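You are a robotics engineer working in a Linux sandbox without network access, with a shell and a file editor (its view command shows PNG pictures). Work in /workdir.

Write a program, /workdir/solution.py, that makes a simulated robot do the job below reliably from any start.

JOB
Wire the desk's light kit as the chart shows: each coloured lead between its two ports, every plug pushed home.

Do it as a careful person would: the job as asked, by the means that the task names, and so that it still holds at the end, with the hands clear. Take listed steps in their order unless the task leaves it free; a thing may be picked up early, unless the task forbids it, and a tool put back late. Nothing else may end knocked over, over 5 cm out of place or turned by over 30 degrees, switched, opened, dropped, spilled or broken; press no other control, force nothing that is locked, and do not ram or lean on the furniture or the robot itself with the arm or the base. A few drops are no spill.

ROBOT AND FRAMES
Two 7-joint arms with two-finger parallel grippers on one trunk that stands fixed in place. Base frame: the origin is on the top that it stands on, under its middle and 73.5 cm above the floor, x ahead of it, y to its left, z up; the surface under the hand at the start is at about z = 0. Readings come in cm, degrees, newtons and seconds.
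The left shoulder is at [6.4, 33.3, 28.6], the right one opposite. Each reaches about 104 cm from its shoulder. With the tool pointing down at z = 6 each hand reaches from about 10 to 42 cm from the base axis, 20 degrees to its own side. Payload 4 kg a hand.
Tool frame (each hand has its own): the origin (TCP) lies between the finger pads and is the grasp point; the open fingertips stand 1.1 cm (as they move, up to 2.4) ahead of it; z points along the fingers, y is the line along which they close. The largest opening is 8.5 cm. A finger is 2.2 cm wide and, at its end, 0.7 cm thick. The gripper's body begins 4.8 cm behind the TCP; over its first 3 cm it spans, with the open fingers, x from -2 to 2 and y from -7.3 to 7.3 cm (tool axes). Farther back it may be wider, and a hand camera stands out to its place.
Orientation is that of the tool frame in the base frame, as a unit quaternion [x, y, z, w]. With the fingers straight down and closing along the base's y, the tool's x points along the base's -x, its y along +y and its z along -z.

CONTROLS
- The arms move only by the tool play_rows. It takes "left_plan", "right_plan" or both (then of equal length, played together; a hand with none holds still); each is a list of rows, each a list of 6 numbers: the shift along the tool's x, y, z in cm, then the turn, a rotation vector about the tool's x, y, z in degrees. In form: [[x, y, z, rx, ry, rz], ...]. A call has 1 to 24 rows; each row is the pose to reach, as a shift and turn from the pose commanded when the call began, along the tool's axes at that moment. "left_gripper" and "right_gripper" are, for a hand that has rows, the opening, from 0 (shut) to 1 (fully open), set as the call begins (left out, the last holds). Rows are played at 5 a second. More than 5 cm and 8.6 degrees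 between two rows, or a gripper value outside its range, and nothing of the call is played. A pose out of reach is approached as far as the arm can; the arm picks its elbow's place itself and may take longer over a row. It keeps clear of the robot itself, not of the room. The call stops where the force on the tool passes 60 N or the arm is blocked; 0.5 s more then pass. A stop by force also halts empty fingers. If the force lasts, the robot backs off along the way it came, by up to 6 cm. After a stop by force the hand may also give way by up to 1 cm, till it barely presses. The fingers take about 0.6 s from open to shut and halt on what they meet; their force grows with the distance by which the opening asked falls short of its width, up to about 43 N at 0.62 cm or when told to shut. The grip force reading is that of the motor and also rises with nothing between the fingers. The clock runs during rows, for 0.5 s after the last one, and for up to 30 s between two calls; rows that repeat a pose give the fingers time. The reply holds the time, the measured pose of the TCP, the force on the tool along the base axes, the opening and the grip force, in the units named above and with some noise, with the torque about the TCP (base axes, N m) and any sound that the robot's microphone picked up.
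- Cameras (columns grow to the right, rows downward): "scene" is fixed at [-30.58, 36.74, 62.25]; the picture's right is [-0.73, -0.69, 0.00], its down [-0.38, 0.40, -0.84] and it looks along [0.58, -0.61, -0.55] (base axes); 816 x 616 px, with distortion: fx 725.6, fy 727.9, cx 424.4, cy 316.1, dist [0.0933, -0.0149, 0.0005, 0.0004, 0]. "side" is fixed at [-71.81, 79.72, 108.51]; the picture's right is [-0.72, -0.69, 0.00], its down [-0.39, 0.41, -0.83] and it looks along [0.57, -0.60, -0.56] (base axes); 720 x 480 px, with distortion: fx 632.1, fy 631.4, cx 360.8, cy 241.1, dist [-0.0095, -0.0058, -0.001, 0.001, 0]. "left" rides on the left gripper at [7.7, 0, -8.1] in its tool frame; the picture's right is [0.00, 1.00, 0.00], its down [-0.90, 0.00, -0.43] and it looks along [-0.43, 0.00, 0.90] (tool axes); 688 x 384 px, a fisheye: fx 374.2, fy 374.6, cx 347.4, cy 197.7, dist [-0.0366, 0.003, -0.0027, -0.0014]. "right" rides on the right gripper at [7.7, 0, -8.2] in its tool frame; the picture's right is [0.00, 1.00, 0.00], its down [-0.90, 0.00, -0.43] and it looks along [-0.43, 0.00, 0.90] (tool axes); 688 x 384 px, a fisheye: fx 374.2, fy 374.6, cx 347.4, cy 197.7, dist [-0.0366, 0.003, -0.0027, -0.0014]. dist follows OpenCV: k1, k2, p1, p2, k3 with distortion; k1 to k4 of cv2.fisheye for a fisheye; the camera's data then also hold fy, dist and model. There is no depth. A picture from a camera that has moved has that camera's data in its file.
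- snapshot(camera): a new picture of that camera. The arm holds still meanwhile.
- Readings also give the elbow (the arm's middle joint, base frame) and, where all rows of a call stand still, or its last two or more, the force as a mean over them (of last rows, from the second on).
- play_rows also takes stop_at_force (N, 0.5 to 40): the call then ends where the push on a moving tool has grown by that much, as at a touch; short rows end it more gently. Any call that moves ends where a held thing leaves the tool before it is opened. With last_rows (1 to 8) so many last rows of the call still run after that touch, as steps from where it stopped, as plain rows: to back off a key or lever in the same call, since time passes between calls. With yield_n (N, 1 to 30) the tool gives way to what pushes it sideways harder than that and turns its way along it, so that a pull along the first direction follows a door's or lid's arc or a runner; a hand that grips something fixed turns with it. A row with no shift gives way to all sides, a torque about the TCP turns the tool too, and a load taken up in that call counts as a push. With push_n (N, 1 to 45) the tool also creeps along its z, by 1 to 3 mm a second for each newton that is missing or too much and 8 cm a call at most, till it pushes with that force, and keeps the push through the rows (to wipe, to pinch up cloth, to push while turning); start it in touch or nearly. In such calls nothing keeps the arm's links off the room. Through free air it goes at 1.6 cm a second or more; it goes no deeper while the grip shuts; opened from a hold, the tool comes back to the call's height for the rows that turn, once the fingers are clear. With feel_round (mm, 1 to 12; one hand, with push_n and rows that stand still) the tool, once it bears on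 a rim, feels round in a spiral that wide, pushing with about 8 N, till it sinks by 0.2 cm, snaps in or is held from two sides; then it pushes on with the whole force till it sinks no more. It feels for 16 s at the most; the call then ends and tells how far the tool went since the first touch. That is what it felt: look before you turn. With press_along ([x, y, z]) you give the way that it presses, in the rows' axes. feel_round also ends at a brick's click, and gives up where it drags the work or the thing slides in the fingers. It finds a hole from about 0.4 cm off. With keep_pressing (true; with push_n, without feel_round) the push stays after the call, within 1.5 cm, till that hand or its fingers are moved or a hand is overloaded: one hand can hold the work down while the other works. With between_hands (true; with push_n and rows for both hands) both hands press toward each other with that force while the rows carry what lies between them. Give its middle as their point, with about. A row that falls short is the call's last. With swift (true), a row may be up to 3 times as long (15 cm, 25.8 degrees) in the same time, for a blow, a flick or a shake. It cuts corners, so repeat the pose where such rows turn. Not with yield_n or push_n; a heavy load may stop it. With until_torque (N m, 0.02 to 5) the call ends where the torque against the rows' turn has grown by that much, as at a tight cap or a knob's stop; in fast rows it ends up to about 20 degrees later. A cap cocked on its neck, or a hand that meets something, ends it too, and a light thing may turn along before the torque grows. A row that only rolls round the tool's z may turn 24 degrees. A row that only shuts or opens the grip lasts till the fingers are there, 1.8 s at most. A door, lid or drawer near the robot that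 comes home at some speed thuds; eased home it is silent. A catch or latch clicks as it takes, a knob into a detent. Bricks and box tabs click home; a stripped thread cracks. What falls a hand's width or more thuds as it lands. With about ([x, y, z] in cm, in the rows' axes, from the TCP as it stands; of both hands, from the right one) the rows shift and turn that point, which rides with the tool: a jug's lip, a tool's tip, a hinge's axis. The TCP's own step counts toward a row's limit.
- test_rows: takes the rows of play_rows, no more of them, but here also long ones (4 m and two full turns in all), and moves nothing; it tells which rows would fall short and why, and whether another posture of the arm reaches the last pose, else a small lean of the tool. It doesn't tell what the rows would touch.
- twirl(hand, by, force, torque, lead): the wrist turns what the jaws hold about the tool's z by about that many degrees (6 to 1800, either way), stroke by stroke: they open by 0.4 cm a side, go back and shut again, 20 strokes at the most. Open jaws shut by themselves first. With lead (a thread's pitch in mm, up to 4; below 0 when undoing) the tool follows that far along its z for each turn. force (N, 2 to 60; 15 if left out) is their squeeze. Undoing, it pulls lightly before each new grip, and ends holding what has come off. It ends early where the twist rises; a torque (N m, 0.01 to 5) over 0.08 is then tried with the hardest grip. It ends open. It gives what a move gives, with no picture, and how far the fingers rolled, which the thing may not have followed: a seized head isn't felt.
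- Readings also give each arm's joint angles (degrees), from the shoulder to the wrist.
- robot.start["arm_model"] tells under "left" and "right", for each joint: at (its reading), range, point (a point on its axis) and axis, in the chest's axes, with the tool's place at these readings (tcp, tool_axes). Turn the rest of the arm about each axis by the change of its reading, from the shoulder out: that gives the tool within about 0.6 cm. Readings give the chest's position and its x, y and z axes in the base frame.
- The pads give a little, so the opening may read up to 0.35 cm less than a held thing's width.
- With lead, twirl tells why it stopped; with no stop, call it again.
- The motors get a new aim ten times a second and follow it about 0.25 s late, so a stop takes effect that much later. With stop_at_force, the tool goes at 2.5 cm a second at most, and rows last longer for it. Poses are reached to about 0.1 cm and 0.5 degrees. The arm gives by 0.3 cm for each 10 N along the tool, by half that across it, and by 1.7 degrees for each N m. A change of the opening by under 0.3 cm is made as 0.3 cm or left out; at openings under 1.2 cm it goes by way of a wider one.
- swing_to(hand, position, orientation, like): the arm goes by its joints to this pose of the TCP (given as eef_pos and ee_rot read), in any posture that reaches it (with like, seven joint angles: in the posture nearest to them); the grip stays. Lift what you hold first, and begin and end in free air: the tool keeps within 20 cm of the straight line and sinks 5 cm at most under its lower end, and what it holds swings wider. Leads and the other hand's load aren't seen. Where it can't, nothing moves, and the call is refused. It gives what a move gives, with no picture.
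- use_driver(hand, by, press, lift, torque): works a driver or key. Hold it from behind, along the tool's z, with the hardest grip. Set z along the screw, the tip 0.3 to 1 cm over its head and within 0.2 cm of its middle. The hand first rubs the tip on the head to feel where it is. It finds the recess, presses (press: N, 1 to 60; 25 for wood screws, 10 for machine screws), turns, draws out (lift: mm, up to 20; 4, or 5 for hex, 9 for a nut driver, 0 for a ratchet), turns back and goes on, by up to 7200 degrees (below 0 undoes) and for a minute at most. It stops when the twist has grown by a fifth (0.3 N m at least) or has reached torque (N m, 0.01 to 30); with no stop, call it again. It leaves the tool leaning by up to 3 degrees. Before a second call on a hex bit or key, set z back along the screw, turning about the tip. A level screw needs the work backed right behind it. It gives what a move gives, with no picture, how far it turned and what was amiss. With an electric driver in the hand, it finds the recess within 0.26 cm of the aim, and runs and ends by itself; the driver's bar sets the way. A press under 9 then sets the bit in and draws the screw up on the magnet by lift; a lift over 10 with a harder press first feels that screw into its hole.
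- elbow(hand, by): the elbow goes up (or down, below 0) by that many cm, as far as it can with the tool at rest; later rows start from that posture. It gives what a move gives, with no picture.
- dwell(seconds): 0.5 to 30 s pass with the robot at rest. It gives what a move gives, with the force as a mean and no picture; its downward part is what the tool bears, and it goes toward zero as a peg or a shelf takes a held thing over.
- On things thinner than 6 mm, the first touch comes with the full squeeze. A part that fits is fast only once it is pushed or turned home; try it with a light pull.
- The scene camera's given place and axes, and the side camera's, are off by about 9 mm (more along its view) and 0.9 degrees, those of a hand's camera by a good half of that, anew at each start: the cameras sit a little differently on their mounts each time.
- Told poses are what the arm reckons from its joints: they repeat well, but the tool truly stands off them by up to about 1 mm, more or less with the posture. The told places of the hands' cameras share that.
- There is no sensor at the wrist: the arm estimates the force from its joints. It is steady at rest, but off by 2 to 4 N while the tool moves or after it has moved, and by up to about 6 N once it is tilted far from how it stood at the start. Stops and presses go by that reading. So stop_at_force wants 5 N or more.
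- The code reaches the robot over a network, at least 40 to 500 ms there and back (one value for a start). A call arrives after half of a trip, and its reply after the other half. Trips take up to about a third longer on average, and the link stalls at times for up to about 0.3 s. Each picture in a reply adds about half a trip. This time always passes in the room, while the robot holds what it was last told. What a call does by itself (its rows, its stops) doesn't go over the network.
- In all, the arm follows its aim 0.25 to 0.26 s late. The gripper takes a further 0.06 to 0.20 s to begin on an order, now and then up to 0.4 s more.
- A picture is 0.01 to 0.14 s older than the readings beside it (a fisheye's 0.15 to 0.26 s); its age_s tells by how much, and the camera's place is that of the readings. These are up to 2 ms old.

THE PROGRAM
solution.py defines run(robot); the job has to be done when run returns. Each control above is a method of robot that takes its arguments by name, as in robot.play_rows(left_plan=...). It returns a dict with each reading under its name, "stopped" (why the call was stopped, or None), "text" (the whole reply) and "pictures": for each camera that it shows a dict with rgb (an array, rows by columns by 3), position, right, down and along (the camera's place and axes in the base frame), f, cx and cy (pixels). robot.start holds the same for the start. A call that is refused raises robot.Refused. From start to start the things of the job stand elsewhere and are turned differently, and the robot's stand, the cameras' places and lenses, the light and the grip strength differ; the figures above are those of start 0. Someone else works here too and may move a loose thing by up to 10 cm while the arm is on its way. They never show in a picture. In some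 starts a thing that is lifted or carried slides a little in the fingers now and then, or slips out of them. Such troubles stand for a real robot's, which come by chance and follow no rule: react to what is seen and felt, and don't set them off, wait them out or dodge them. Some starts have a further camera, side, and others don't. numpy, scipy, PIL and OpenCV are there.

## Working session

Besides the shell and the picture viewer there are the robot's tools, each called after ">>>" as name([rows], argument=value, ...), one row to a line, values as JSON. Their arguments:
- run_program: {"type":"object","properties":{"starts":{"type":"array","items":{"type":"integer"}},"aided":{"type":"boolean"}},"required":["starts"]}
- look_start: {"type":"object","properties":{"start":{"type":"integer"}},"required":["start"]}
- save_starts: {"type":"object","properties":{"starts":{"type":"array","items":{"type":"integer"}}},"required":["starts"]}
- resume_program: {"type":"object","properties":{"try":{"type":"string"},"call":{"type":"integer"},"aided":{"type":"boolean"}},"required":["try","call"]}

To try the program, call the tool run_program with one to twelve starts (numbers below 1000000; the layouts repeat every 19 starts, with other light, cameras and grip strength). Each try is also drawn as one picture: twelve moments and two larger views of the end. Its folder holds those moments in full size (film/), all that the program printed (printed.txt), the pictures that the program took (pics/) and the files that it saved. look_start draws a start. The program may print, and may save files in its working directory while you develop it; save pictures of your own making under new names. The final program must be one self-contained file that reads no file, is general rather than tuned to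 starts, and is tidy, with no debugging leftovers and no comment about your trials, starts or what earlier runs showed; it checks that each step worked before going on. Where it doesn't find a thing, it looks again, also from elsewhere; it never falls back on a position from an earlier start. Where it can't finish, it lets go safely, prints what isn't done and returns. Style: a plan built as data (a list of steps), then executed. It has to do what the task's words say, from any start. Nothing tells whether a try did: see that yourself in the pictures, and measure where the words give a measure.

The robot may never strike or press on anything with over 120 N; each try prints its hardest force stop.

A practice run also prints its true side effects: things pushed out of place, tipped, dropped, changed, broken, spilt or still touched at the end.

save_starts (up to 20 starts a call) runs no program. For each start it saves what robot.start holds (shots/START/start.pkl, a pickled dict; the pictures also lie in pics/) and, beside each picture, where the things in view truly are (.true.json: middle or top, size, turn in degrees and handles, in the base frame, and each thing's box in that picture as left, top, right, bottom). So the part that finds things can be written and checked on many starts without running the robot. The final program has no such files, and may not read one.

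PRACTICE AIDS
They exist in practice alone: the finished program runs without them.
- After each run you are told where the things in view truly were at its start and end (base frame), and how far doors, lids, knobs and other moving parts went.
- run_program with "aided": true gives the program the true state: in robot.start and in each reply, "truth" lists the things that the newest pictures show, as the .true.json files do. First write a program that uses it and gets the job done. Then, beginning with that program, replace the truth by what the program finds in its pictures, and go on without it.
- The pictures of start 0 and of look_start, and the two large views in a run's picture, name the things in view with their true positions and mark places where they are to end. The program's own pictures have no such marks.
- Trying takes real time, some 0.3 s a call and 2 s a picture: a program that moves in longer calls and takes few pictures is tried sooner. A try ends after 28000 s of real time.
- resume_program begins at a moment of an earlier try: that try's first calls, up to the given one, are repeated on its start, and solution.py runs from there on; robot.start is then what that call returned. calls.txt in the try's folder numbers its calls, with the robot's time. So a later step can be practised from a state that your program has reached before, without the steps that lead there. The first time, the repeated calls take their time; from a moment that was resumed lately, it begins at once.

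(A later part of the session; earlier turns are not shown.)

View /workdir/runs/010_start113/film.png

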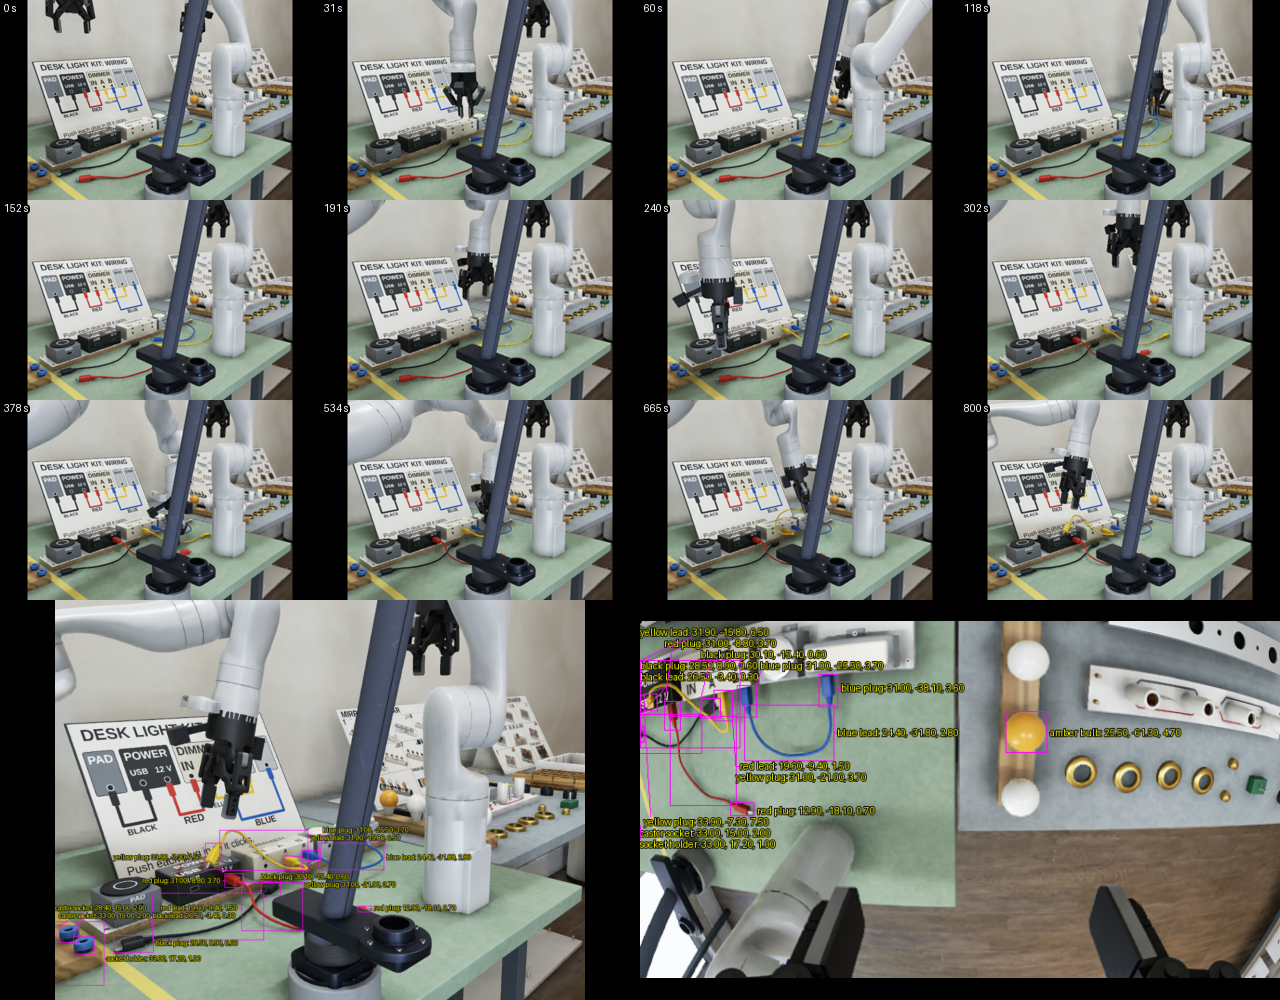

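```bash
cd /workdir && grep -n "CARRY\|SETBACK" runs/010_start113/log.txt | cut -c1-250 | head -20; awk '/CARRY yellow SPOT/{n++} n>=2' runs/010_start113/log.txt | grep -v "cand\|  port\|rank\|SHOT" | cut -c1-260 | head -130
```

```text
98:CARRY blue STRIP right [ 26.03 -47.6    0.7 ] -79 grasp [ 25.98 -47.34   2.59] [-0.02  0.12 -0.99] REV goal [ 30.69 -38.19   5.59] None 1.6 2.8 0 [-60.  18. -21. 131.   3.  37. -42.]
176:CARRY blue DIMMER B left [ 27.47 -23.69   0.7 ] 44 grasp [ 27.09 -24.06   2.59] [ 0.09  0.09 -0.99] REV goal [ 30.52 -25.56   5.59] None 1.5 2.8 0 [  79.   53.   12.   58.   -3.   72. -115.]
245:CARRY yellow DIMMER A left [ 22.24 -20.37   0.7 ] 63 grasp [ 22.1  -20.64   2.47] [ 0.  0. -1.] REV goal [ 30.76 -21.06   5.47] None 0.2 2.8 0 [  81.   44.   14.   78.  -12.   59. -127.]
312:CARRY red POWER 12 V left [21.5   7.65  0.7 ] 58 grasp [21.35  7.39  2.47] [ 0.  0. -1.] REV goal [30.78 -8.81  5.47] None 0.1 2.8 0 [  71.   18.   15.  130.   -8.   34. -108.]
377:CARRY yellow None left [ 17.28 -37.12   0.7 ] -100 grasp [ 17.84 -36.71   3.  ] [-0.24 -0.17 -0.96] REV goal [ 20.11 -38.46   3.15] None 5.3 2.2 0.0 [ 70.  59.  -3.  47. -14.  69.  31.]
388:SETBACK approach the arm can't follow the way
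429:CARRY yellow None left [ 17.26 -37.13   0.7 ] -99 grasp [ 19.17 -24.52   2.58] [-0.09 -0.15 -0.98] FWD goal [ 20.51 -26.26   2.73] [ 18.99 -24.84   0.5 ] 6.0 1.7 0.0 [  78.   42.   11.   83.  -20.   51. -118.]
485:CARRY yellow None left [ 17.47 -37.02   0.7 ] -97 grasp [ 20.86 -22.5    2.42] [ 0.  0. -1.] FWD goal [ 21.4  -23.73   2.57] [ 20.86 -22.5    1.1 ] 6.1 1.7 0.0 [  79.   46.    9.   74.   -7.   61. -106.]
541:CARRY yellow None left [ 17.59 -37.5    0.7 ] -101 grasp [ 19.75 -24.25   2.42] [ 0.  0. -1.] FWD goal [ 20.17 -24.87   2.57] [ 19.75 -24.25   1.1 ] 8.0 1.7 0.0 [  78.   48.    3.   70.   -3.   62. -134.]
597:CARRY yellow None left [ 17.62 -37.38   0.7 ] -101 grasp [ 18.97 -26.07   2.42] [ 0.  0. -1.] FWD goal [ 18.56 -15.09   2.57] [ 18.97 -26.07   0.7 ] 7.6 1.7 0.0 [  80.   50.    6.   66.   -5.   65. -146.]
654:CARRY yellow SPOT left [  7.04 -18.98   0.7 ] -164 grasp [  7.33 -18.9    2.47] [ 0.  0. -1.] REV goal [ 30.75 -32.06   5.47] None 0.8 2.8 0 [ 68.  45. -35.  86.  28.  58.  54.]
665:SETBACK approach the arm can't follow the way
706:CARRY yellow SPOT left [  7.03 -18.93   0.7 ] -164 grasp [  7.28 -18.86   2.59] [ 0.12  0.03 -0.99] REV goal [ 30.78 -32.06   5.59] None 1.3 2.8 0 [ 82.  43. -21.  84.  24.  60.  54.]
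765:SETBACK push_home the plug did not go in
811:CARRY yellow SPOT left [  6.99 -19.01   0.7 ] -160 grasp [  7.73 -18.75   2.67] [-0.23 -0.08 -0.97] REV goal [ 30.26 -32.06   5.67] None 1.3 2.8 0 [ 47.  50. -53.  91.  32.  53.  54.]
866:SETBACK push_home the plug did not go in
878:SETBACK survey the arm did not get over the desk
885:SETBACK survey the arm did not get over the desk
892:SETBACK survey the arm did not get over the desk
899:SETBACK survey the arm did not get over the desk
CARRY yellow SPOT left [  7.03 -18.93   0.7 ] -164 grasp [  7.28 -18.86   2.59] [ 0.12  0.03 -0.99] REV goal [ 30.78 -32.06   5.59] None 1.3 2.8 0 [ 82.  43. -21.  84.  24.  60.  54.]
 step use left 447
 step approach left 447
      swing left [  6.22 -19.15  11.52] [-0.   -0.01  0.01] [ 82.  43. -21.  84.  24.  60.  54.] [ 81.  43. -21.  84.  24.  60.  54.] None 457.6
      test left hand would fall short: row 4, 5, 6, 7, 8 (row 4: the arm would meet the other arm; short by 4.1 cm and 29.0 degrees; another posture of the arm reaches the last pose)
      play left 4 None [  6.22 -19.15  22.  ] [  6.21 -19.12  22.06] F [-1.8, -1.8, -0.2] w 8.51 None  459.6
      swing left [  9.89 -18.13  22.  ] [-0.02  0.    0.05] [ 46.  44. -60.  81.  26.  69.  61.] [ 46.  44. -59.  82.  25.  69.  61.] None 462.6
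      play left 4 None [  9.89 -18.13  11.4 ] [  9.82 -18.08  11.42] F [-1.5, -1.7, 0.0] w 8.51 None  463.9
 step take_aim left 464
    aim [ 0.09 -0.19  0.  ] -1.2 0.97
 step pinch left 464
      play left 4 2.8 [  9.28 -18.56   8.49] [  9.31 -18.53   8.46] F [-0.4, -1.4, -0.4] w 2.83 None  465.4
      play left 17 None [  7.88 -18.92   2.67] [  7.89 -18.91   2.65] F [-2.6, -1.8, 0.7] w 2.83 None  469.4
      play left 3 0 [  7.88 -18.92   2.67] [  7.89 -18.91   2.65] F [-2.5, -1.7, 0.7] w 1.37 None  470.9
 step bring left 471
      play left 24 None [ 12.37 -22.06   8.27] [ 12.4  -22.06   8.22] F [-2.7, -1.5, 0.3] w 1.37 None  476.3
      play left 24 None [ 22.17 -28.92   8.27] [ 22.09 -28.9    8.25] F [-2.1, -1.4, -0.3] w 1.37 None  481.6
      play left 12 None [ 26.66 -32.06   8.27] [ 26.64 -32.01   8.22] F [-3.4, -1.8, -0.5] w 1.37 None  484.6
 step push_home left 485
    held [-0.14  0.    0.  ] [0. 0. 0.] 0.91 believed [ 27.45 -32.02   6.27]
      play left 8 None [ 28.78 -32.06   5.65] [ 28.78 -32.06   5.65] F [-1.8, -1.1, 0.2] w 1.37 None  486.8
      play left 13 None [ 31.58 -32.06   5.65] [ 29.41 -32.02   5.84] F [-4.6, -0.6, 1.2] w 1.37 None stopped in row 9 (left hand): the force on the tool changed by as much as was asked; the commanded pose now lies on the row's line, as far along as th 489.1
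    touch 0.97 [-0.97  0.04  0.19]
      play left 5 None [ 29.41 -32.02   5.84] [ 30.03 -32.09   6.22] F [-3.2, -1.4, -0.5] w 1.37 None stopped in row 5 (left hand): it sank and bears again, or is held from two sides; the commanded pose is now the measured one 500.3
    felt 0.35 [-0.35 -0.03  0.57]
      play left 19 None [ 31.78 -32.09   6.22] [ 29.75 -32.07   5.93] F [-3.4, -1.6, 0.9] w 1.37 None stopped in row 18 (left hand): the force on the tool changed by as much as was asked; the commanded pose now lies on the row's line, as far along as t 504.5
    pushed 0.63 [-0.63 -0.01  0.28] False
      play left 22 None [ 31.78 -32.07   5.93] [ 29.83 -32.07   5.87] F [-25.4, 8.1, 4.3] w 1.37 None  509.4
    pushed 0.55 [-0.55 -0.01  0.22] False
      play left 1 None [ 29.83 -32.07   5.87] [ 29.78 -32.04   5.79] F [-5.3, -1.9, -0.9] w 1.37 None  510.2
      play left 13 None [ 26.66 -32.06   8.27] [ 26.69 -32.09   8.29] F [-1.7, -0.8, -0.4] w 1.37 None  513.3
    held [-0.17 -0.    0.  ] [0. 0. 0.] 0.89 believed [ 27.49 -32.09   6.34]
      play left 8 None [ 28.81 -32.06   5.65] [ 28.88 -32.02   5.61] F [-2.3, -1.0, -0.1] w 1.37 None  515.6
      play left 13 None [ 31.61 -32.06   5.65] [ 29.63 -32.03   5.78] F [-5.7, -1.3, 2.5] w 1.37 None stopped in row 9 (left hand): the force on the tool changed by as much as was asked; the commanded pose now lies on the row's line, as far along as th 517.9
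    touch 0.78 [-0.78  0.03  0.13]
      play left 5 None [ 29.63 -32.03   5.78] [ 30.11 -32.02   6.21] F [-4.2, -2.0, -0.1] w 1.37 None stopped in row 5 (left hand): it sank and bears again, or is held from two sides; the commanded pose is now the measured one 534.3
    felt 0.3 [-0.3   0.04  0.56]
      play left 19 None [ 31.81 -32.02   6.21] [ 29.82 -32.04   5.84] F [-23.0, 4.0, -1.0] w 1.37 None  538.6
    pushed 0.59 [-0.59  0.02  0.19] False
      play left 5 None [ 31.81 -32.04   5.84] [ 29.86 -32.06   5.82] F [-24.1, 6.5, 4.3] w 1.37 None  540.2
    pushed 0.55 [-0.55  0.    0.17] False
      play left 1 None [ 29.86 -32.06   5.82] [ 29.83 -32.04   5.76] F [-3.4, -1.8, -2.2] w 1.37 None  541.0
      play left 13 None [ 26.66 -32.06   8.27] [ 26.67 -32.02   8.27] F [-2.0, -1.1, 0.0] w 1.37 None  544.2
    held [-0.19 -0.   -0.01] [0. 0. 0.] 0.89 believed [ 27.47 -32.02   6.32]
      play left 8 None [ 28.83 -32.06   5.66] [ 28.78 -32.02   5.63] F [-1.8, -1.3, 0.3] w 1.37 None  546.5
      play left 13 None [ 31.63 -32.06   5.66] [ 29.67 -32.01   5.76] F [-4.0, -0.5, 2.1] w 1.37 None stopped in row 9 (left hand): the force on the tool changed by as much as was asked; the commanded pose now lies on the row's line, as far along as th 548.8
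    touch 0.76 [-0.76  0.05  0.1 ]
      play left 5 None [ 29.67 -32.01   5.76] [ 30.13 -32.01   6.17] F [-3.4, -0.9, 1.3] w 1.37 None stopped in row 5 (left hand): it sank and bears again, or is held from two sides; the commanded pose is now the measured one 564.7
    felt 0.3 [-0.3   0.05  0.51]
      play left 19 None [ 31.83 -32.01   6.17] [ 29.87 -32.04   5.84] F [-2.6, -1.0, 0.4] w 1.37 None stopped in row 19 (left hand): the force on the tool changed by as much as was asked; the commanded pose now lies on the row's line, as far along as t 569.0
    pushed 0.56 [-0.56  0.02  0.18] False
      play left 21 None [ 31.83 -32.04   5.84] [ 29.91 -32.05   5.82] F [-24.7, 6.9, 5.4] w 1.37 None  573.7
    pushed 0.52 [-0.52  0.01  0.16] False
      play left 1 None [ 29.91 -32.05   5.82] [ 29.87 -32.04   5.75] F [-2.3, -3.1, -1.4] w 1.37 None  574.5
      play left 13 None [ 26.66 -32.06   8.27] [ 26.66 -32.01   8.29] F [-3.3, -2.2, -1.6] w 1.37 None  577.6
SETBACK push_home the plug did not go in
 step put_back left 578
      play left 24 None [ 17.27 -25.49   8.27] [ 17.26 -25.51   8.3 ] F [-1.5, -2.5, -0.1] w 1.37 None  583.1
      play left 24 None [  7.88 -18.92   7.8 ] [  7.9  -18.91   7.76] F [-2.0, -1.7, 1.4] w 1.37 None  588.5
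      play left 12 None [  7.88 -18.92   2.67] [  7.86 -18.94   2.65] F [-2.2, -1.8, 0.5] w 1.37 None  591.4
 step let_go left 591
      play left 3 2.8 [  7.88 -18.92   2.67] [  7.86 -18.93   2.64] F [-2.2, -1.9, 0.3] w 2.83 None  592.8
      play left 7 None [  8.35 -18.8   12.  ] [  8.37 -18.78  12.07] F [-1.9, -1.1, -0.9] w 2.83 None  594.7
      play left 2 8.5 [  8.35 -18.8   16.  ] [  8.36 -18.77  15.99] F [-1.8, -0.2, -0.4] w 8.51 None  596.2
 step survey left 596
      swing left [ 24.56 -24.99  27.21] [-0.01 -0.   -0.03] [ 85.  44.  26.  50. -13.  87. -65.] [ 85.  44.  26.  50. -13.  87. -66.] None 603.2
      swing left [24.6  -6.06 27.21] [0.01 0.   0.04] [ 56.  18. -15.  92.  10.  69. -74.] [ 56.  18. -15.  92.  10.  69. -74.] None 605.9
  under {'black': {'red'}, 'red': {'yellow'}, 'yellow': set(), 'blue': set()}
 step decide left 606
CARRY yellow SPOT left [  6.99 -19.01   0.7 ] -160 grasp [  7.73 -18.75   2.67] [-0.23 -0.08 -0.97] REV goal [ 30.26 -32.06   5.67] None 1.3 2.8 0 [ 47.  50. -53.  91.  32.  53.  54.]
 step use left 606
 step approach left 606
      swing left [  9.78 -18.01  11.4 ] [-0.01  0.04  0.01] [ 47.  50. -53.  91.  32.  53.  54.] [ 47.  50. -53.  91.  31.  53.  55.] None 616.3
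 step take_aim left 616
    aim [ 0.03 -0.23  0.  ] -2.1 0.97
 step pinch left 616
      play left 4 2.8 [  9.15 -18.57   8.49] [  9.12 -18.55   8.51] F [-0.7, -2.0, 1.1] w 2.79 None  617.8
      play left 17 None [  7.77 -19.01   2.67] [  7.72 -18.97   2.65] F [-0.9, -2.0, -0.4] w 2.79 None  621.8
      play left 3 0 [  7.77 -19.01   2.67] [  7.73 -18.97   2.66] F [-1.0, -2.0, -0.3] w 1.37 None  623.3
 step bring left 623
      play left 24 None [ 12.28 -22.13   8.27] [ 12.27 -22.12   8.29] F [-2.7, -0.5, 0.6] w 1.37 None  629.6
      play left 24 None [ 22.14 -28.94   8.27] [ 12.74 -22.44   8.31] F [-2.4, -1.7, -0.2] w 1.37 None  630.7
      play left 12 None [ 26.66 -32.06   8.27] [ 12.74 -22.46   8.31] F [-2.4, -1.6, -0.2] w 1.37 None  631.4
 step push_home left 631
    held [-0.16 -0.    0.  ] [0. 0. 0.] 0.93 believed [ 12.36 -23.13   6.35]
      play left 8 None [ 28.84 -32.06   5.66] [ 12.74 -22.45   8.31] F [-2.5, -1.8, -0.2] w 1.37 None  632.3
      play left 13 None [ 31.64 -32.06   5.66] [ 12.74 -22.45   8.31] F [-2.4, -1.8, -0.2] w 1.37 None  633.3
    touch 17.72 [-17.7    9.61   2.65]
      play left 5 None [ 31.64 -32.06   5.66] [ 12.66 -22.56   8.27] F [-2.1, -2.7, 0.3] w 1.37 None  647.2
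    felt 17.8 [-17.78   9.5    2.61]
      play left 6 None [ 12.66 -22.56   8.27] [ 30.26 -10.75  10.94] F [-2.4, -2.8, -0.8] w 1.37 None  649.0
      play left 24 None [ 20.24 -17.     9.53] [ 31.44 -20.04  12.12] F [-2.3, -1.0, 0.1] w 1.37 None  654.3
      play left 24 None [ 27.81 -11.44  10.78] [ 32.54 -29.43  13.36] F [-1.9, -2.4, 0.0] w 1.37 None  659.8
      play left 24 None [ 27.94 -19.03   9.9 ] [ 25.85 -25.75  12.52] F [-2.8, -1.5, 0.7] w 1.37 None  665.2
      play left 24 None [ 27.01 -28.5    8.71] [ 18.02 -20.3   11.33] F [-2.2, -1.5, -0.2] w 1.37 None  670.5
      play left 10 None [ 26.66 -32.06   8.27] [ 15.17 -18.25  10.89] F [-2.1, -2.0, 0.6] w 1.37 None  673.1
    held [-0.17 -0.    0.03] [0. 0. 0.] 0.96 believed [ 14.79 -18.92   8.93]
      play left 8 None [ 28.85 -32.06   5.63] [ 14.08 -20.13   8.24] F [-1.1, -2.4, 0.0] w 1.37 None  675.3
      play left 13 None [ 31.65 -32.06   5.63] [ 12.73 -22.43   8.27] F [-1.3, -1.0, -0.1] w 1.37 None  678.5
    touch 17.73 [-17.72   9.63   2.64]
      play left 5 None [ 31.65 -32.06   5.63] [ 12.73 -22.57   8.27] F [-1.7, -1.7, -0.4] w 1.37 None  691.0
    felt 17.73 [-17.72   9.49   2.64]
      play left 6 None [ 12.73 -22.57   8.27] [ 30.19 -10.78  10.9 ] F [-2.8, -2.4, 0.7] w 1.37 None  692.8
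      play left 24 None [ 20.24 -17.02   9.51] [ 31.42 -20.03  12.14] F [-2.4, -0.3, -0.5] w 1.37 None  698.1
      play left 24 None [ 27.75 -11.47  10.75] [ 32.58 -29.31  13.37] F [-2.3, -0.9, -0.4] w 1.37 None  703.5
      play left 24 None [ 27.9  -19.05   9.88] [ 25.81 -25.69  12.47] F [-2.0, -3.5, 0.5] w 1.37 None  708.8
      play left 24 None [ 27.   -28.51   8.7 ] [ 18.06 -20.29  11.4 ] F [-1.8, -3.0, 0.0] w 1.37 None  714.1
      play left 10 None [ 26.66 -32.06   8.27] [ 15.16 -18.2   10.92] F [-1.7, -2.0, -0.1] w 1.37 None  716.7
    held [-0.13  0.    0.  ] [-0.    4.11  0.  ] 0.97 believed [ 14.78 -18.87   8.96]
      play left 8 None [ 28.67 -32.06   5.61] [ 14.17 -19.96   8.24] F [-2.2, -2.2, 0.3] w 1.37 None  719.0
      play left 13 None [ 31.47 -32.06   5.61] [ 12.75 -22.38   8.2 ] F [-1.4, -1.6, -0.5] w 1.37 None  722.1
    touch 17.54 [-17.52   9.68   2.59]
      play left 5 None [ 31.47 -32.06   5.61] [ 12.31 -23.26   8.2 ] F [-2.6, -1.9, 0.1] w 1.37 None  734.6
    felt 17.98 [-17.96   8.8    2.59]
      play left 6 None [ 12.31 -23.26   8.2 ] [ 29.39 -10.87  10.83] F [-1.3, -1.7, 0.2] w 1.37 None  736.4
      play left 24 None [ 19.64 -17.43   9.44] [ 30.84 -20.23  12.04] F [-1.1, -1.7, 0.1] w 1.37 None  741.7
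      play left 24 None [ 26.97 -11.6   10.68] [ 32.29 -29.47  13.24] F [-1.7, -1.8, 0.3] w 1.37 None  747.1
      play left 24 None [ 27.41 -19.11   9.83] [ 25.54 -26.17  12.5 ] F [-1.3, -1.7, -0.7] w 1.37 None  752.4
      play left 24 None [ 26.86 -28.52   8.69] [ 17.56 -21.01  11.3 ] F [-1.3, -2.3, 0.3] w 1.37 None  757.8
      play left 10 None [ 26.66 -32.06   8.27] [ 14.65 -19.04  10.94] F [-0.6, -2.6, 0.0] w 1.37 None  760.3
SETBACK push_home the plug did not go in
 step put_back left 760
      play left 24 None [ 17.21 -25.53   8.27] [ 25.   -14.09  10.92] F [-2.3, -0.5, -0.7] w 1.37 None  765.7
      play left 24 None [  7.77 -19.01   7.8 ] [35.34 -9.06 10.47] F [-1.9, -1.1, 0.8] w 1.37 None  771.1
      play left 12 None [  7.77 -19.01   2.67] [35.32 -9.09  8.78] F [-2.4, -0.1, 0.5] w 1.37 None stopped in row 6 (left hand): the force on the tool changed by as much as was asked; the commanded pose now lies on the row's line, as far along as th 772.9
 step let_go left 773
      play left 3 2.8 [35.32 -9.09  8.78] [35.31 -9.09  8.78] F [-2.4, -0.2, 0.4] w 2.83 None  774.3
      play left 3 None [35.22 -9.56 12.  ] [35.2  -9.53 11.99] F [-1.9, -1.2, 1.2] w 2.83 None  775.4
      play left 2 8.5 [35.22 -9.56 16.  ] [35.   -9.39 15.05] F [-0.8, -1.5, 0.0] w 8.51 None  776.9
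 step survey left 777
```

```bash
cd /workdir && ls runs/010_start113; sed -n 1,12p runs/010_start113/calls.txt | cut -c1-300; grep -n " 48[0-9]\.\| 49[0-9]\.\| 50[0-9]\.\| 6[23][0-9]\." runs/010_start113/calls.txt | cut -c1-330; grep -h "fall short" runs/010*/log.txt | cut -c1-220 | sed 's/row [0-9, ]*(/(/' | sort | uniq -c | sort -rn | head -30
```

```text
calls.txt
film
film.png
log.txt
pics
printed.txt
shots.stream
solution.py
1 10.1 s swing_to
2 12.8 s swing_to
3 14.5 s play_rows
4 14.6 s snapshot
5 17.8 s play_rows
6 21.5 s swing_to
7 21.6 s snapshot
8 23.6 s swing_to
9 23.7 s snapshot
10 25.9 s swing_to
11 26.0 s snapshot
12 28.3 s swing_to
223:223 481.6 s play_rows
224:224 484.6 s play_rows
225:225 484.6 s snapshot
226:226 486.8 s play_rows
227:227 489.1 s play_rows
228:228 500.3 s play_rows
229:229 504.5 s play_rows
230:230 509.4 s play_rows
263:263 621.8 s play_rows
264:264 623.3 s play_rows
265:265 629.6 s play_rows
266:266 630.7 s play_rows
267:267 631.4 s play_rows
268:268 631.5 s snapshot
269:269 632.3 s play_rows
270:270 633.3 s play_rows
     26       test left hand would fall short: (row 1: joint 6, 7 at its end (1 is at the shoulder); short by 7.7 cm and 38.0 degrees; another posture of the arm reaches the last pose)
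     26       test left hand would fall short: (row 1: joint 6, 7 at its end (1 is at the shoulder); short by 10.8 cm and 39.0 degrees; another posture of the arm reaches the last pose)
      5       test left hand would fall short: (row 1: the arm would meet the robot's body; short by 9.0 cm and 0.0 degrees; another posture of the arm reaches the last pose)
      5       test left hand would fall short: (row 1: the arm would meet the robot's body; short by 0.4 cm and 0.0 degrees; another posture of the arm reaches the last pose)
      4       test left hand would fall short: (row 1: the arm would meet the robot's body; short by 9.0 cm and 0.0 degrees; no clear posture reaches the last pose from here; it does with the tool turned by 
      4       test left hand would fall short: (row 1: the arm would meet the robot's body; short by 0.7 cm and 0.0 degrees; another posture of the arm reaches the last pose)
      2       test left hand would fall short: (row 1: the arm would meet the other arm; short by 9.0 cm and 0.0 degrees; another posture of the arm reaches the last pose)
      1       test left hand would fall short: (row 4: the arm would meet the robot's body; short by 3.6 cm and 28.0 degrees; another posture of the arm reaches the last pose)
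      1       test left hand would fall short: (row 4: the arm would meet the robot's body; short by 1.0 cm and 5.0 degrees; another posture of the arm reaches the last pose)
      1       test left hand would fall short: (row 4: the arm would meet the robot's body; short by 0.7 cm and 4.0 degrees; another posture of the arm reaches the last pose)
      1       test left hand would fall short: (row 4: the arm would meet the other arm; short by 4.1 cm and 29.0 degrees; another posture of the arm reaches the last pose)
      1       test left hand would fall short: (row 4: the arm would meet the other arm; short by 4.0 cm and 28.0 degrees; another posture of the arm reaches the last pose)
      1       test left hand would fall short: (row 4: the arm would meet the other arm; short by 3.9 cm and 27.0 degrees; another posture of the arm reaches the last pose)
      1       test left hand would fall short: (row 4: the arm would meet the other arm; short by 3.5 cm and 27.0 degrees; another posture of the arm reaches the last pose)
      1       test left hand would fall short: (row 4: the arm would meet the other arm; short by 3.4 cm and 27.0 degrees; another posture of the arm reaches the last pose)
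      1       test left hand would fall short: (row 4: the arm would meet the other arm; short by 2.4 cm and 17.0 degrees; another posture of the arm reaches the last pose)
      1       test left hand would fall short: (row 4: the arm would meet the other arm; short by 2.2 cm and 16.0 degrees; another posture of the arm reaches the last pose)
      1       test left hand would fall short: (row 4: the arm would meet the other arm; short by 2.0 cm and 14.0 degrees; another posture of the arm reaches the last pose)
      1       test left hand would fall short: (row 4: the arm would meet the other arm; short by 1.8 cm and 13.0 degrees; another posture of the arm reaches the last pose)
      1       test left hand would fall short: (row 1: the arm would meet the robot's body; short by 8.7 cm and 0.0 degrees; no clear posture reaches the last pose from here; it does with the tool turned by 
      1       test left hand would fall short: (row 1: the arm would meet the other arm; short by 8.7 cm and 0.0 degrees; no clear posture reaches the last pose from here; it does with the tool turned by [-7
      1       test left hand would fall short: (row 1: joint 6, 7 at its end (1 is at the shoulder); short by 24.3 cm and 29.0 degrees; another posture of the arm reaches the last pose)
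```

```bash
cd /workdir && grep -h -B1 "pushed" runs/010_start10[4789]/log.txt | grep play | cut -c1-200 | head -40; grep -rh "fell\|short" runs/00[1-5]*/printed.txt runs/00[1-5]*/log.txt 2>/dev/null | grep -v "would fall" | cut -c1-300 | head
```

```text
      play right 20 None [32.25 16.    5.54] [30.86 16.02  5.54] F [-18.0, -4.1, 4.8] w 1.67 snap  188.8
      play right 21 None [32.14  7.22  5.61] [30.73  7.24  5.62] F [-20.3, -3.2, 7.1] w 1.67 snap  234.2
      play right 20 None [32.16  1.23  5.44] [30.85  1.22  5.44] F [-19.5, -1.5, 3.6] w 1.37 snap  281.5
      play left 20 None [ 31.86 -28.07   5.61] [ 30.52 -28.09   5.66] F [-17.9, 5.8, 3.1] w 1.37 snap  373.2
      play left 20 None [ 31.61 -15.49   5.66] [ 30.24 -15.5    5.67] F [-19.4, 5.4, 3.6] w 1.37 snap  414.6
      play left 20 None [ 31.62 -21.96   5.69] [ 30.27 -22.01   5.67] F [-18.7, 6.3, 1.5] w 1.37 snap  512.5
      play left 20 None [ 31.84 -10.98   5.64] [ 30.44 -11.01   5.63] F [-21.6, 3.4, 4.4] w 1.37 snap  559.7
      play left 20 None [32.08 -6.46  5.5 ] [30.71 -6.48  5.54] F [-21.8, 2.5, 1.9] w 1.37 snap  607.0
      play right 20 None [ 32.27 -48.08   5.54] [ 30.94 -48.06   5.56] F [-20.9, -4.0, 6.3] w 1.37 snap  175.2
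      play left 21 None [ 32.16 -35.16   5.48] [ 30.73 -35.16   5.5 ] F [-15.7, 8.3, 1.8] w 1.37 snap  271.7
      play right 20 None [ 32.25 -41.98   5.61] [ 30.9  -41.97   5.59] F [-21.3, -7.5, 0.7] w 1.37 snap  330.2
      play left 21 None [ 32.16 -30.97   5.48] [ 30.75 -31.01   5.49] F [-16.3, 6.2, 1.2] w 1.37 snap  395.1
      play left 20 None [ 32.12 -18.78   5.49] [ 30.71 -18.79   5.52] F [-19.7, 4.3, 3.7] w 1.37 snap  447.3
      play left 19 None [ 32.19 -12.79   5.52] [ 30.91 -12.8    5.57] F [-17.2, 1.9, 0.6] w 1.68 snap  533.5
      play left 20 None [ 31.7  -26.48   5.7 ] [ 30.33 -26.51   5.69] F [-16.0, 7.2, 3.0] w 1.37 snap  585.4
      play left 20 None [32.14 -3.99  5.54] [30.78 -3.98  5.57] F [-21.0, 3.1, 2.1] w 1.68 snap  629.5
      play right 20 None [32.06  1.26  5.54] [30.7   1.25  5.57] F [-0.8, 0.4, 0.4] w 1.36 snap stopped in row 20 (right hand): the force on the tool changed by as much as was asked; the commanded pos
      play right 21 None [31.87 -6.43  5.59] [30.52 -6.46  5.66] F [0.5, 2.5, -1.0] w 1.36 snap stopped in row 21 (right hand): the force on the tool changed by as much as was asked; the commanded pos
      play left 21 None [32.02  7.28  5.6 ] [30.72  7.31  5.62] F [-1.5, 0.5, 0.0] w 1.68 snap stopped in row 21 (left hand): the force on the tool changed by as much as was asked; the commanded pose 
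      play right 20 None [31.8  16.06  5.65] [30.48 16.08  5.67] F [-19.8, -5.0, 4.4] w 1.68 snap  274.6
      play left 20 None [ 31.81 -28.01   5.62] [ 30.44 -28.04   5.63] F [-18.6, 7.4, 3.4] w 1.36 snap  323.6
      play left 20 None [ 31.79 -15.42   5.6 ] [ 30.45 -15.45   5.63] F [-21.6, 3.6, 4.2] w 1.36 snap  359.5
      play left 20 None [ 32.16 -10.92   5.45] [ 30.74 -10.93   5.5 ] F [-23.5, 2.1, 2.4] w 1.36 snap  402.6
      play left 20 None [ 32.07 -21.92   5.53] [ 30.74 -21.94   5.54] F [-19.7, 4.0, 4.1] w 1.36 snap  443.2
      play left 23 None [ 31.68 -33.09   5.73] [ 30.34 -33.09   5.75] F [-17.8, 6.5, 5.1] w 1.37 snap  121.9
      play left 20 None [ 31.93 -20.45   5.62] [ 30.58 -20.47   5.64] F [-17.8, 3.5, 4.7] w 1.37 snap  159.3
      play left 20 None [ 32.21 -15.97   5.47] [ 30.85 -15.95   5.5 ] F [-18.0, 1.8, 2.5] w 1.37 snap  204.2
      play left 20 None [ 30.96 -26.93   5.77] [ 29.62 -26.97   5.78] F [-17.0, 3.9, 2.6] w 1.37 snap  246.2
      play left 19 None [32.11 -3.75  5.49] [30.81 -3.75  5.5 ] F [-21.1, -0.3, 3.8] w 1.37 snap  287.4
      play left 18 None [31.04  2.28  5.67] [29.88  2.25  5.71] F [-22.9, 1.7, 5.5] w 1.68 snap  364.5
      play left 20 None [ 31.88 -11.46   5.6 ] [ 30.53 -11.44   5.61] F [-20.2, 1.1, 5.9] w 1.37 snap  409.9
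      play right 20 None [32.2  11.02  5.58] [30.89 11.03  5.6 ] F [-19.2, -1.0, 3.9] w 1.68 snap  488.8
```

```bash
cd /workdir && cat > solution.py <<'EOF'
import numpy as np
from scipy.spatial.transform import Rotation as Rot
np.set_printoptions(suppress=True,precision=2,linewidth=200)
def run(robot):
    r=robot.start
    R0=Rot.from_quat(r['left_ee_rot']); R=R0.as_matrix(); aim=np.array([26.66,-32.06,8.27])
    def show(tag,r):
        print(tag,np.array(r['left_eef_pos']),'rot',(Rot.from_quat(r['left_ee_rot'])*R0.inv()).as_rotvec(degrees=True),'F',r['left_ft_force'],'T',r['left_wrist_torque'],r.get('heard'),r['left_joint angles'])
        s=robot.snapshot(camera='left');T=s['truth'];T=T['things'] if isinstance(T,dict) else T
        print('     ',[(t['centre'],t['yaw'],t['tilt']) for t in T if t['name']=='yellow plug' and t['centre'][1]<-28])
    def go(p,n,**k):
        nonlocal aim
        rows=[np.r_[R.T@((np.array(p)-aim)*t),0,0,0].tolist() for t in list(np.arange(1,n+1)/n)+[1]]
        r=robot.play_rows(left_plan=rows,**k); aim=np.array(p,float); return r
    show('start',r)
    show('pre',go([28.78,-32.06,5.65],7))
    for x in (29.3,29.8,30.3,30.8,31.3,31.8,32.3,32.8,33.3):
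        r=go([x,-32.06,5.65],5);show(x,r)
        if r.get('heard'): break
    print(r['text'])
    show('back',go([r['left_eef_pos'][0],-32.06,5.65],10))
    robot.play_rows(left_plan=[[0]*6]*3,left_gripper=0.3)
    go([30,-32.06,16],8)
    r=go([20,-36,16],8);print(r['text'])
    r=go([8,-36,16],12);print(r['text'],r['stopped'],list(r))
    r=go([8,-30,16],12,stop_at_force=12);print(r['text'],r['stopped'],list(r))
EOF
```

```text
(no output)
```

>>> resume_program(try="010_start113", call=224, aided=true)

```text
start 113: the program ran to its end; ended at 515 s after 26 calls; force stops 0; side effects: none; picture: runs/011_start113/film.png
truly, at the start (base frame, cm): black lead middle [26.5, -3.4, 0.3]; black plug middle [28.5, 8.9, 0.6], turned -14.0 degrees; black plug middle [30.1, -15.4, 0.6], turned -159.0 degrees; red lead middle [15.7, -3.6, 0.3]; red plug middle [21.4, 7.5, 0.7], turned -32.0 degrees; red plug middle [15.3, -16.1, 0.7], turned -177.0 degrees; yellow lead middle [17.3, -32.0, 0.3]; yellow plug middle [22.2, -20.5, 0.7], turned -28.0 degrees; yellow plug middle [17.8, -44.5, 0.7], turned -173.0 degrees; blue lead middle [24.6, -35.0, 0.3]; blue plug middle [28.5, -23.2, 0.7], turned -23.0 degrees; blue plug middle [26.1, -47.4, 0.7], turned -169.0 degrees; amber bulb middle [41.5, -61.3, 4.7], turned -90.0 degrees; white bulb middle [33.5, -61.3, 4.7], turned -90.0 degrees; amber bulb middle [25.5, -61.3, 4.7], turned -90.0 degrees; end cap middle [42.5, -67.8, 1.4], turned -90.0 degrees
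truly, at the end (base frame, cm): black lead middle [26.5, -3.4, 0.3]; black plug middle [28.5, 8.9, 0.6], turned -14.0 degrees; black plug middle [30.1, -15.4, 0.6], turned -159.0 degrees; red lead middle [19.6, -9.4, 1.5]; red plug middle [31.0, -8.8, 3.7], turned -90.0 degrees; red plug middle [12.9, -18.1, 0.7], turned 160.0 degrees; yellow lead middle [24.2, -26.2, 3.0]; yellow plug middle [31.0, -21.0, 3.7], turned -90.0 degrees; yellow plug middle [31.0, -32.0, 3.7], turned -90.0 degrees; blue lead middle [24.4, -31.8, 2.7]; blue plug middle [31.0, -25.5, 3.7], turned -90.0 degrees; blue plug middle [31.0, -38.1, 3.6], turned -90.0 degrees; amber bulb middle [25.5, -61.3, 4.7], turned -90.0 degrees; white bulb middle [33.5, -61.3, 4.7], turned -90.0 degrees; white bulb middle [17.5, -61.3, 4.7], turned -90.0 degrees; amber bulb middle [41.5, -61.3, 4.7], turned -90.0 degrees
_rot: [0.992, -0.001, 0.123, 0.0]
left_ft_force: [-1.1, -3.0, -0.7]
left_wrist_torque: [0.55, -0.3, -0.05]
left_width: 2.56
left_gripper_force: 0.0
left_joint angles: [84.9, 62.2, 11.2, 31.9, 4.0, 83.8, -80.1]
left_elbow: [9.8, -4.09, 48.11]
left hand out of reach, approached as far as the arm can: row 1 (row 1: the arm would meet the other arm; short by 1.0 cm and 0.0 degrees)
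right_eef_pos: [26.06, -55.0, 36.03]
right_ee_rot: [1.0, 0.0, 0.001, -0.001]
right_ft_force: [-1.6, 0.9, 0.1]
right_wrist_torque: [-0.03, -0.17, 0.06]
right_width: 8.47
right_gripper_force: 0.0
right_joint angles: [-27.0, -2.7, 20.1, 99.2, 0.8, 83.3, 46.9]
right_elbow: [4.2, -32.71, 70.6]
left joints allow a turn about the tool's z of: [140.0, -100.0]
chest position: [-0.0, 0.01, 28.59]
chest axes: [[1.0, 0.0, 0.0], [0.0, 1.0, 0.0], [0.0, 0.0, 1.0]] None ['stopped', 'text', 'clock', 'left_eef_pos', 'left_ee_rot', 'left_ft_force', 'left_wrist_torque', 'left_width', 'left_gripper_force', 'left_joint angles', 'left_elbow', 'left hand out of reach, approached as far as the arm can', 'right_eef_pos', 'right_ee_rot', 'right_ft_force', 'right_wrist_torque', 'right_width', 'right_gripper_force', 'right_joint angles', 'right_elbow', "left joints allow a turn about the tool's z of", 'chest position', 'chest axes', 'truth', 'pictures']
clock: 514.6
left_eef_pos: [22.62, -28.97, 15.99]
left_ee_rot: [0.992, -0.001, 0.123, 0.001]
left_ft_force: [-1.6, -1.3, -0.5]
left_wrist_torque: [0.11, -0.34, 0.09]
left_width: 2.56
left_gripper_force: 0.0
left_joint angles: [86.3, 50.7, 11.4, 56.8, 5.4, 70.4, -80.9]
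left_elbow: [8.71, 0.49, 55.12]
right_eef_pos: [26.06, -55.0, 36.03]
right_ee_rot: [1.0, 0.0, 0.001, -0.001]
right_ft_force: [-1.7, 0.7, 0.1]
right_wrist_torque: [-0.01, -0.17, 0.06]
right_width: 8.47
right_gripper_force: 0.0
right_joint angles: [-27.0, -2.7, 20.1, 99.2, 0.8, 83.4, 46.9]
right_elbow: [4.2, -32.71, 70.6]
left joints allow a turn about the tool's z of: [110.0, -110.0]
chest position: [-0.0, 0.01, 28.59]
chest axes: [[1.0, 0.0, 0.0], [0.0, 1.0, 0.0], [0.0, 0.0, 1.0]] None ['stopped', 'text', 'clock', 'left_eef_pos', 'left_ee_rot', 'left_ft_force', 'left_wrist_torque', 'left_width', 'left_gripper_force', 'left_joint angles', 'left_elbow', 'right_eef_pos', 'right_ee_rot', 'right_ft_force', 'right_wrist_torque', 'right_width', 'right_gripper_force', 'right_joint angles', 'right_elbow', "left joints allow a turn about the tool's z of", 'chest position', 'chest axes', 'truth', 'pictures']
```

```bash
cd /workdir && cut -c1-250 runs/011_start113/printed.txt | grep -v "^right\|^chest" | head -70
```

```text
start [ 26.63 -32.01   8.23] rot [0. 0. 0.] F [-3.4, -1.8, -0.5] T [0.25, -0.6, -0.07] None [82.4, 60.9, 11.1, 49.5, 4.3, 67.0, -78.5]
      [([27.4, -32.0, 6.4], -91.0, 81)]
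pre [ 28.8  -32.05   5.66] rot [-0.18  0.    0.55] F [-3.2, -2.1, 0.4] T [0.32, -0.45, 0.06] None [80.5, 63.5, 11.0, 48.7, 4.1, 64.8, -77.6]
      [([29.5, -32.0, 3.9], -91.0, 81)]
29.3 [ 29.3  -32.04   5.61] rot [-0.18  0.    0.55] F [-3.5, -1.1, -0.7] T [0.1, -0.58, -0.12] None [80.1, 63.7, 11.0, 48.3, 4.1, 64.9, -77.2]
      [([30.1, -32.0, 3.8], -91.0, 81)]
29.8 [ 29.49 -32.04   5.72] rot [-0.05  0.23  0.45] F [-6.8, 0.3, 1.5] T [0.06, -0.45, 0.02] None [79.8, 63.8, 10.8, 47.8, 4.0, 65.4, -76.8]
      [([30.2, -32.0, 3.9], -91.0, 81)]
30.3 [ 29.5  -32.04   5.74] rot [0.07 0.57 0.36] F [-12.1, 2.1, 3.3] T [0.07, -0.33, 0.04] None [79.5, 63.9, 10.6, 47.5, 3.8, 65.7, -76.4]
      [([30.2, -32.0, 3.9], -90.0, 81)]
30.8 [ 29.52 -32.07   5.77] rot [0.19 1.04 0.37] F [-18.3, 4.9, 5.4] T [0.24, -0.25, 0.11] None [79.2, 64.2, 10.4, 46.6, 3.6, 66.5, -76.1]
      [([30.2, -32.0, 3.9], -90.0, 80)]
31.3 [ 29.56 -32.12   5.77] rot [0.21 1.38 0.26] F [-23.9, 5.8, 5.8] T [0.23, -0.23, 0.12] None [78.9, 64.2, 10.1, 46.3, 3.4, 66.8, -75.7]
      [([30.3, -32.0, 4.0], -90.0, 80)]
31.8 [ 29.58 -32.14   5.8 ] rot [0.56 1.83 0.18] F [-29.7, 8.8, 7.3] T [0.34, -0.19, 0.24] None [78.6, 64.6, 9.9, 45.4, 3.2, 67.7, -75.3]
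      [([30.3, -32.1, 4.0], -90.0, 79)]
32.3 [ 30.24 -32.06   5.68] rot [0.56 1.6  0.18] F [-27.3, 7.4, 6.5] T [0.42, -0.2, 0.16] None [78.1, 64.8, 10.0, 45.2, 3.3, 67.5, -74.9]
      [([30.6, -32.0, 3.9], -90.0, 84)]
32.8 [ 30.89 -32.05   5.46] rot [0.55 1.6  0.3 ] F [-24.1, 6.2, 3.7] T [0.49, 0.01, 0.24] snap [77.5, 65.2, 9.9, 44.5, 3.2, 67.6, -74.4]
      [([31.0, -32.0, 3.7], -90.0, 90)]
clock: 501.4
left_eef_pos: [30.89, -32.05, 5.46]
left_ee_rot: [0.994, -0.002, 0.108, -0.005]
left_ft_force: [-24.1, 6.2, 3.7]
left_wrist_torque: [0.49, 0.01, 0.24]
left_width: 1.37
left_gripper_force: 25.0
left_joint angles: [77.5, 65.2, 9.9, 44.5, 3.2, 67.6, -74.4]
left_elbow: [14.8, -4.2, 46.08]
left joints allow a turn about the tool's z of: [270.0, -110.0]
heard: snap
back [ 30.84 -32.04   5.41] rot [0.06 0.45 0.47] F [-4.5, -1.6, -3.4] T [0.37, -0.17, 0.03] None [78.4, 64.6, 10.7, 46.5, 3.9, 65.7, -75.6]
      [([31.0, -32.0, 3.7], -90.0, 91)]
clock: 510.7
left_eef_pos: [22.7, -35.02, 15.98]
left_ee_rot: [0.992, -0.001, 0.123, 0.0]
left_ft_force: [-1.1, -2.9, -0.8]
left_wrist_torque: [0.53, -0.29, -0.06]
left_width: 2.56
left_gripper_force: 0.0
left_joint angles: [84.9, 62.2, 11.2, 31.8, 4.0, 83.9, -80.1]
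left_elbow: [9.8, -4.09, 48.11]
left hand out of reach, approached as far as the arm can: row 7 (row 7: the arm would meet the other arm; short by 1.5 cm and 0.0 degrees)
left joints allow a turn about the tool's z of: [140.0, -100.0]
clock: 511.5
left_eef_pos: [22.71, -35.02, 16.02]
left_ee_rot: [0.992, -0.001, 0.123, 0.0]
left_ft_force: [-1.1, -3.0, -0.7]
left_wrist_torque: [0.55, -0.3, -0.05]
left_width: 2.56
left_gripper_force: 0.0
left_joint angles: [84.9, 62.2, 11.2, 31.9, 4.0, 83.8, -80.1]
left_elbow: [9.8, -4.09, 48.11]
left hand out of reach, approached as far as the arm can: row 1 (row 1: the arm would meet the other arm; short by 1.0 cm and 0.0 degrees)
left joints allow a turn about the tool's z of: [140.0, -100.0]
clock: 514.6
left_eef_pos: [22.62, -28.97, 15.99]
left_ee_rot: [0.992, -0.001, 0.123, 0.001]
left_ft_force: [-1.6, -1.3, -0.5]
left_wrist_torque: [0.11, -0.34, 0.09]
left_width: 2.56
left_gripper_force: 0.0
left_joint angles: [86.3, 50.7, 11.4, 56.8, 5.4, 70.4, -80.9]
left_elbow: [8.71, 0.49, 55.12]
left joints allow a turn about the tool's z of: [110.0, -110.0]
```

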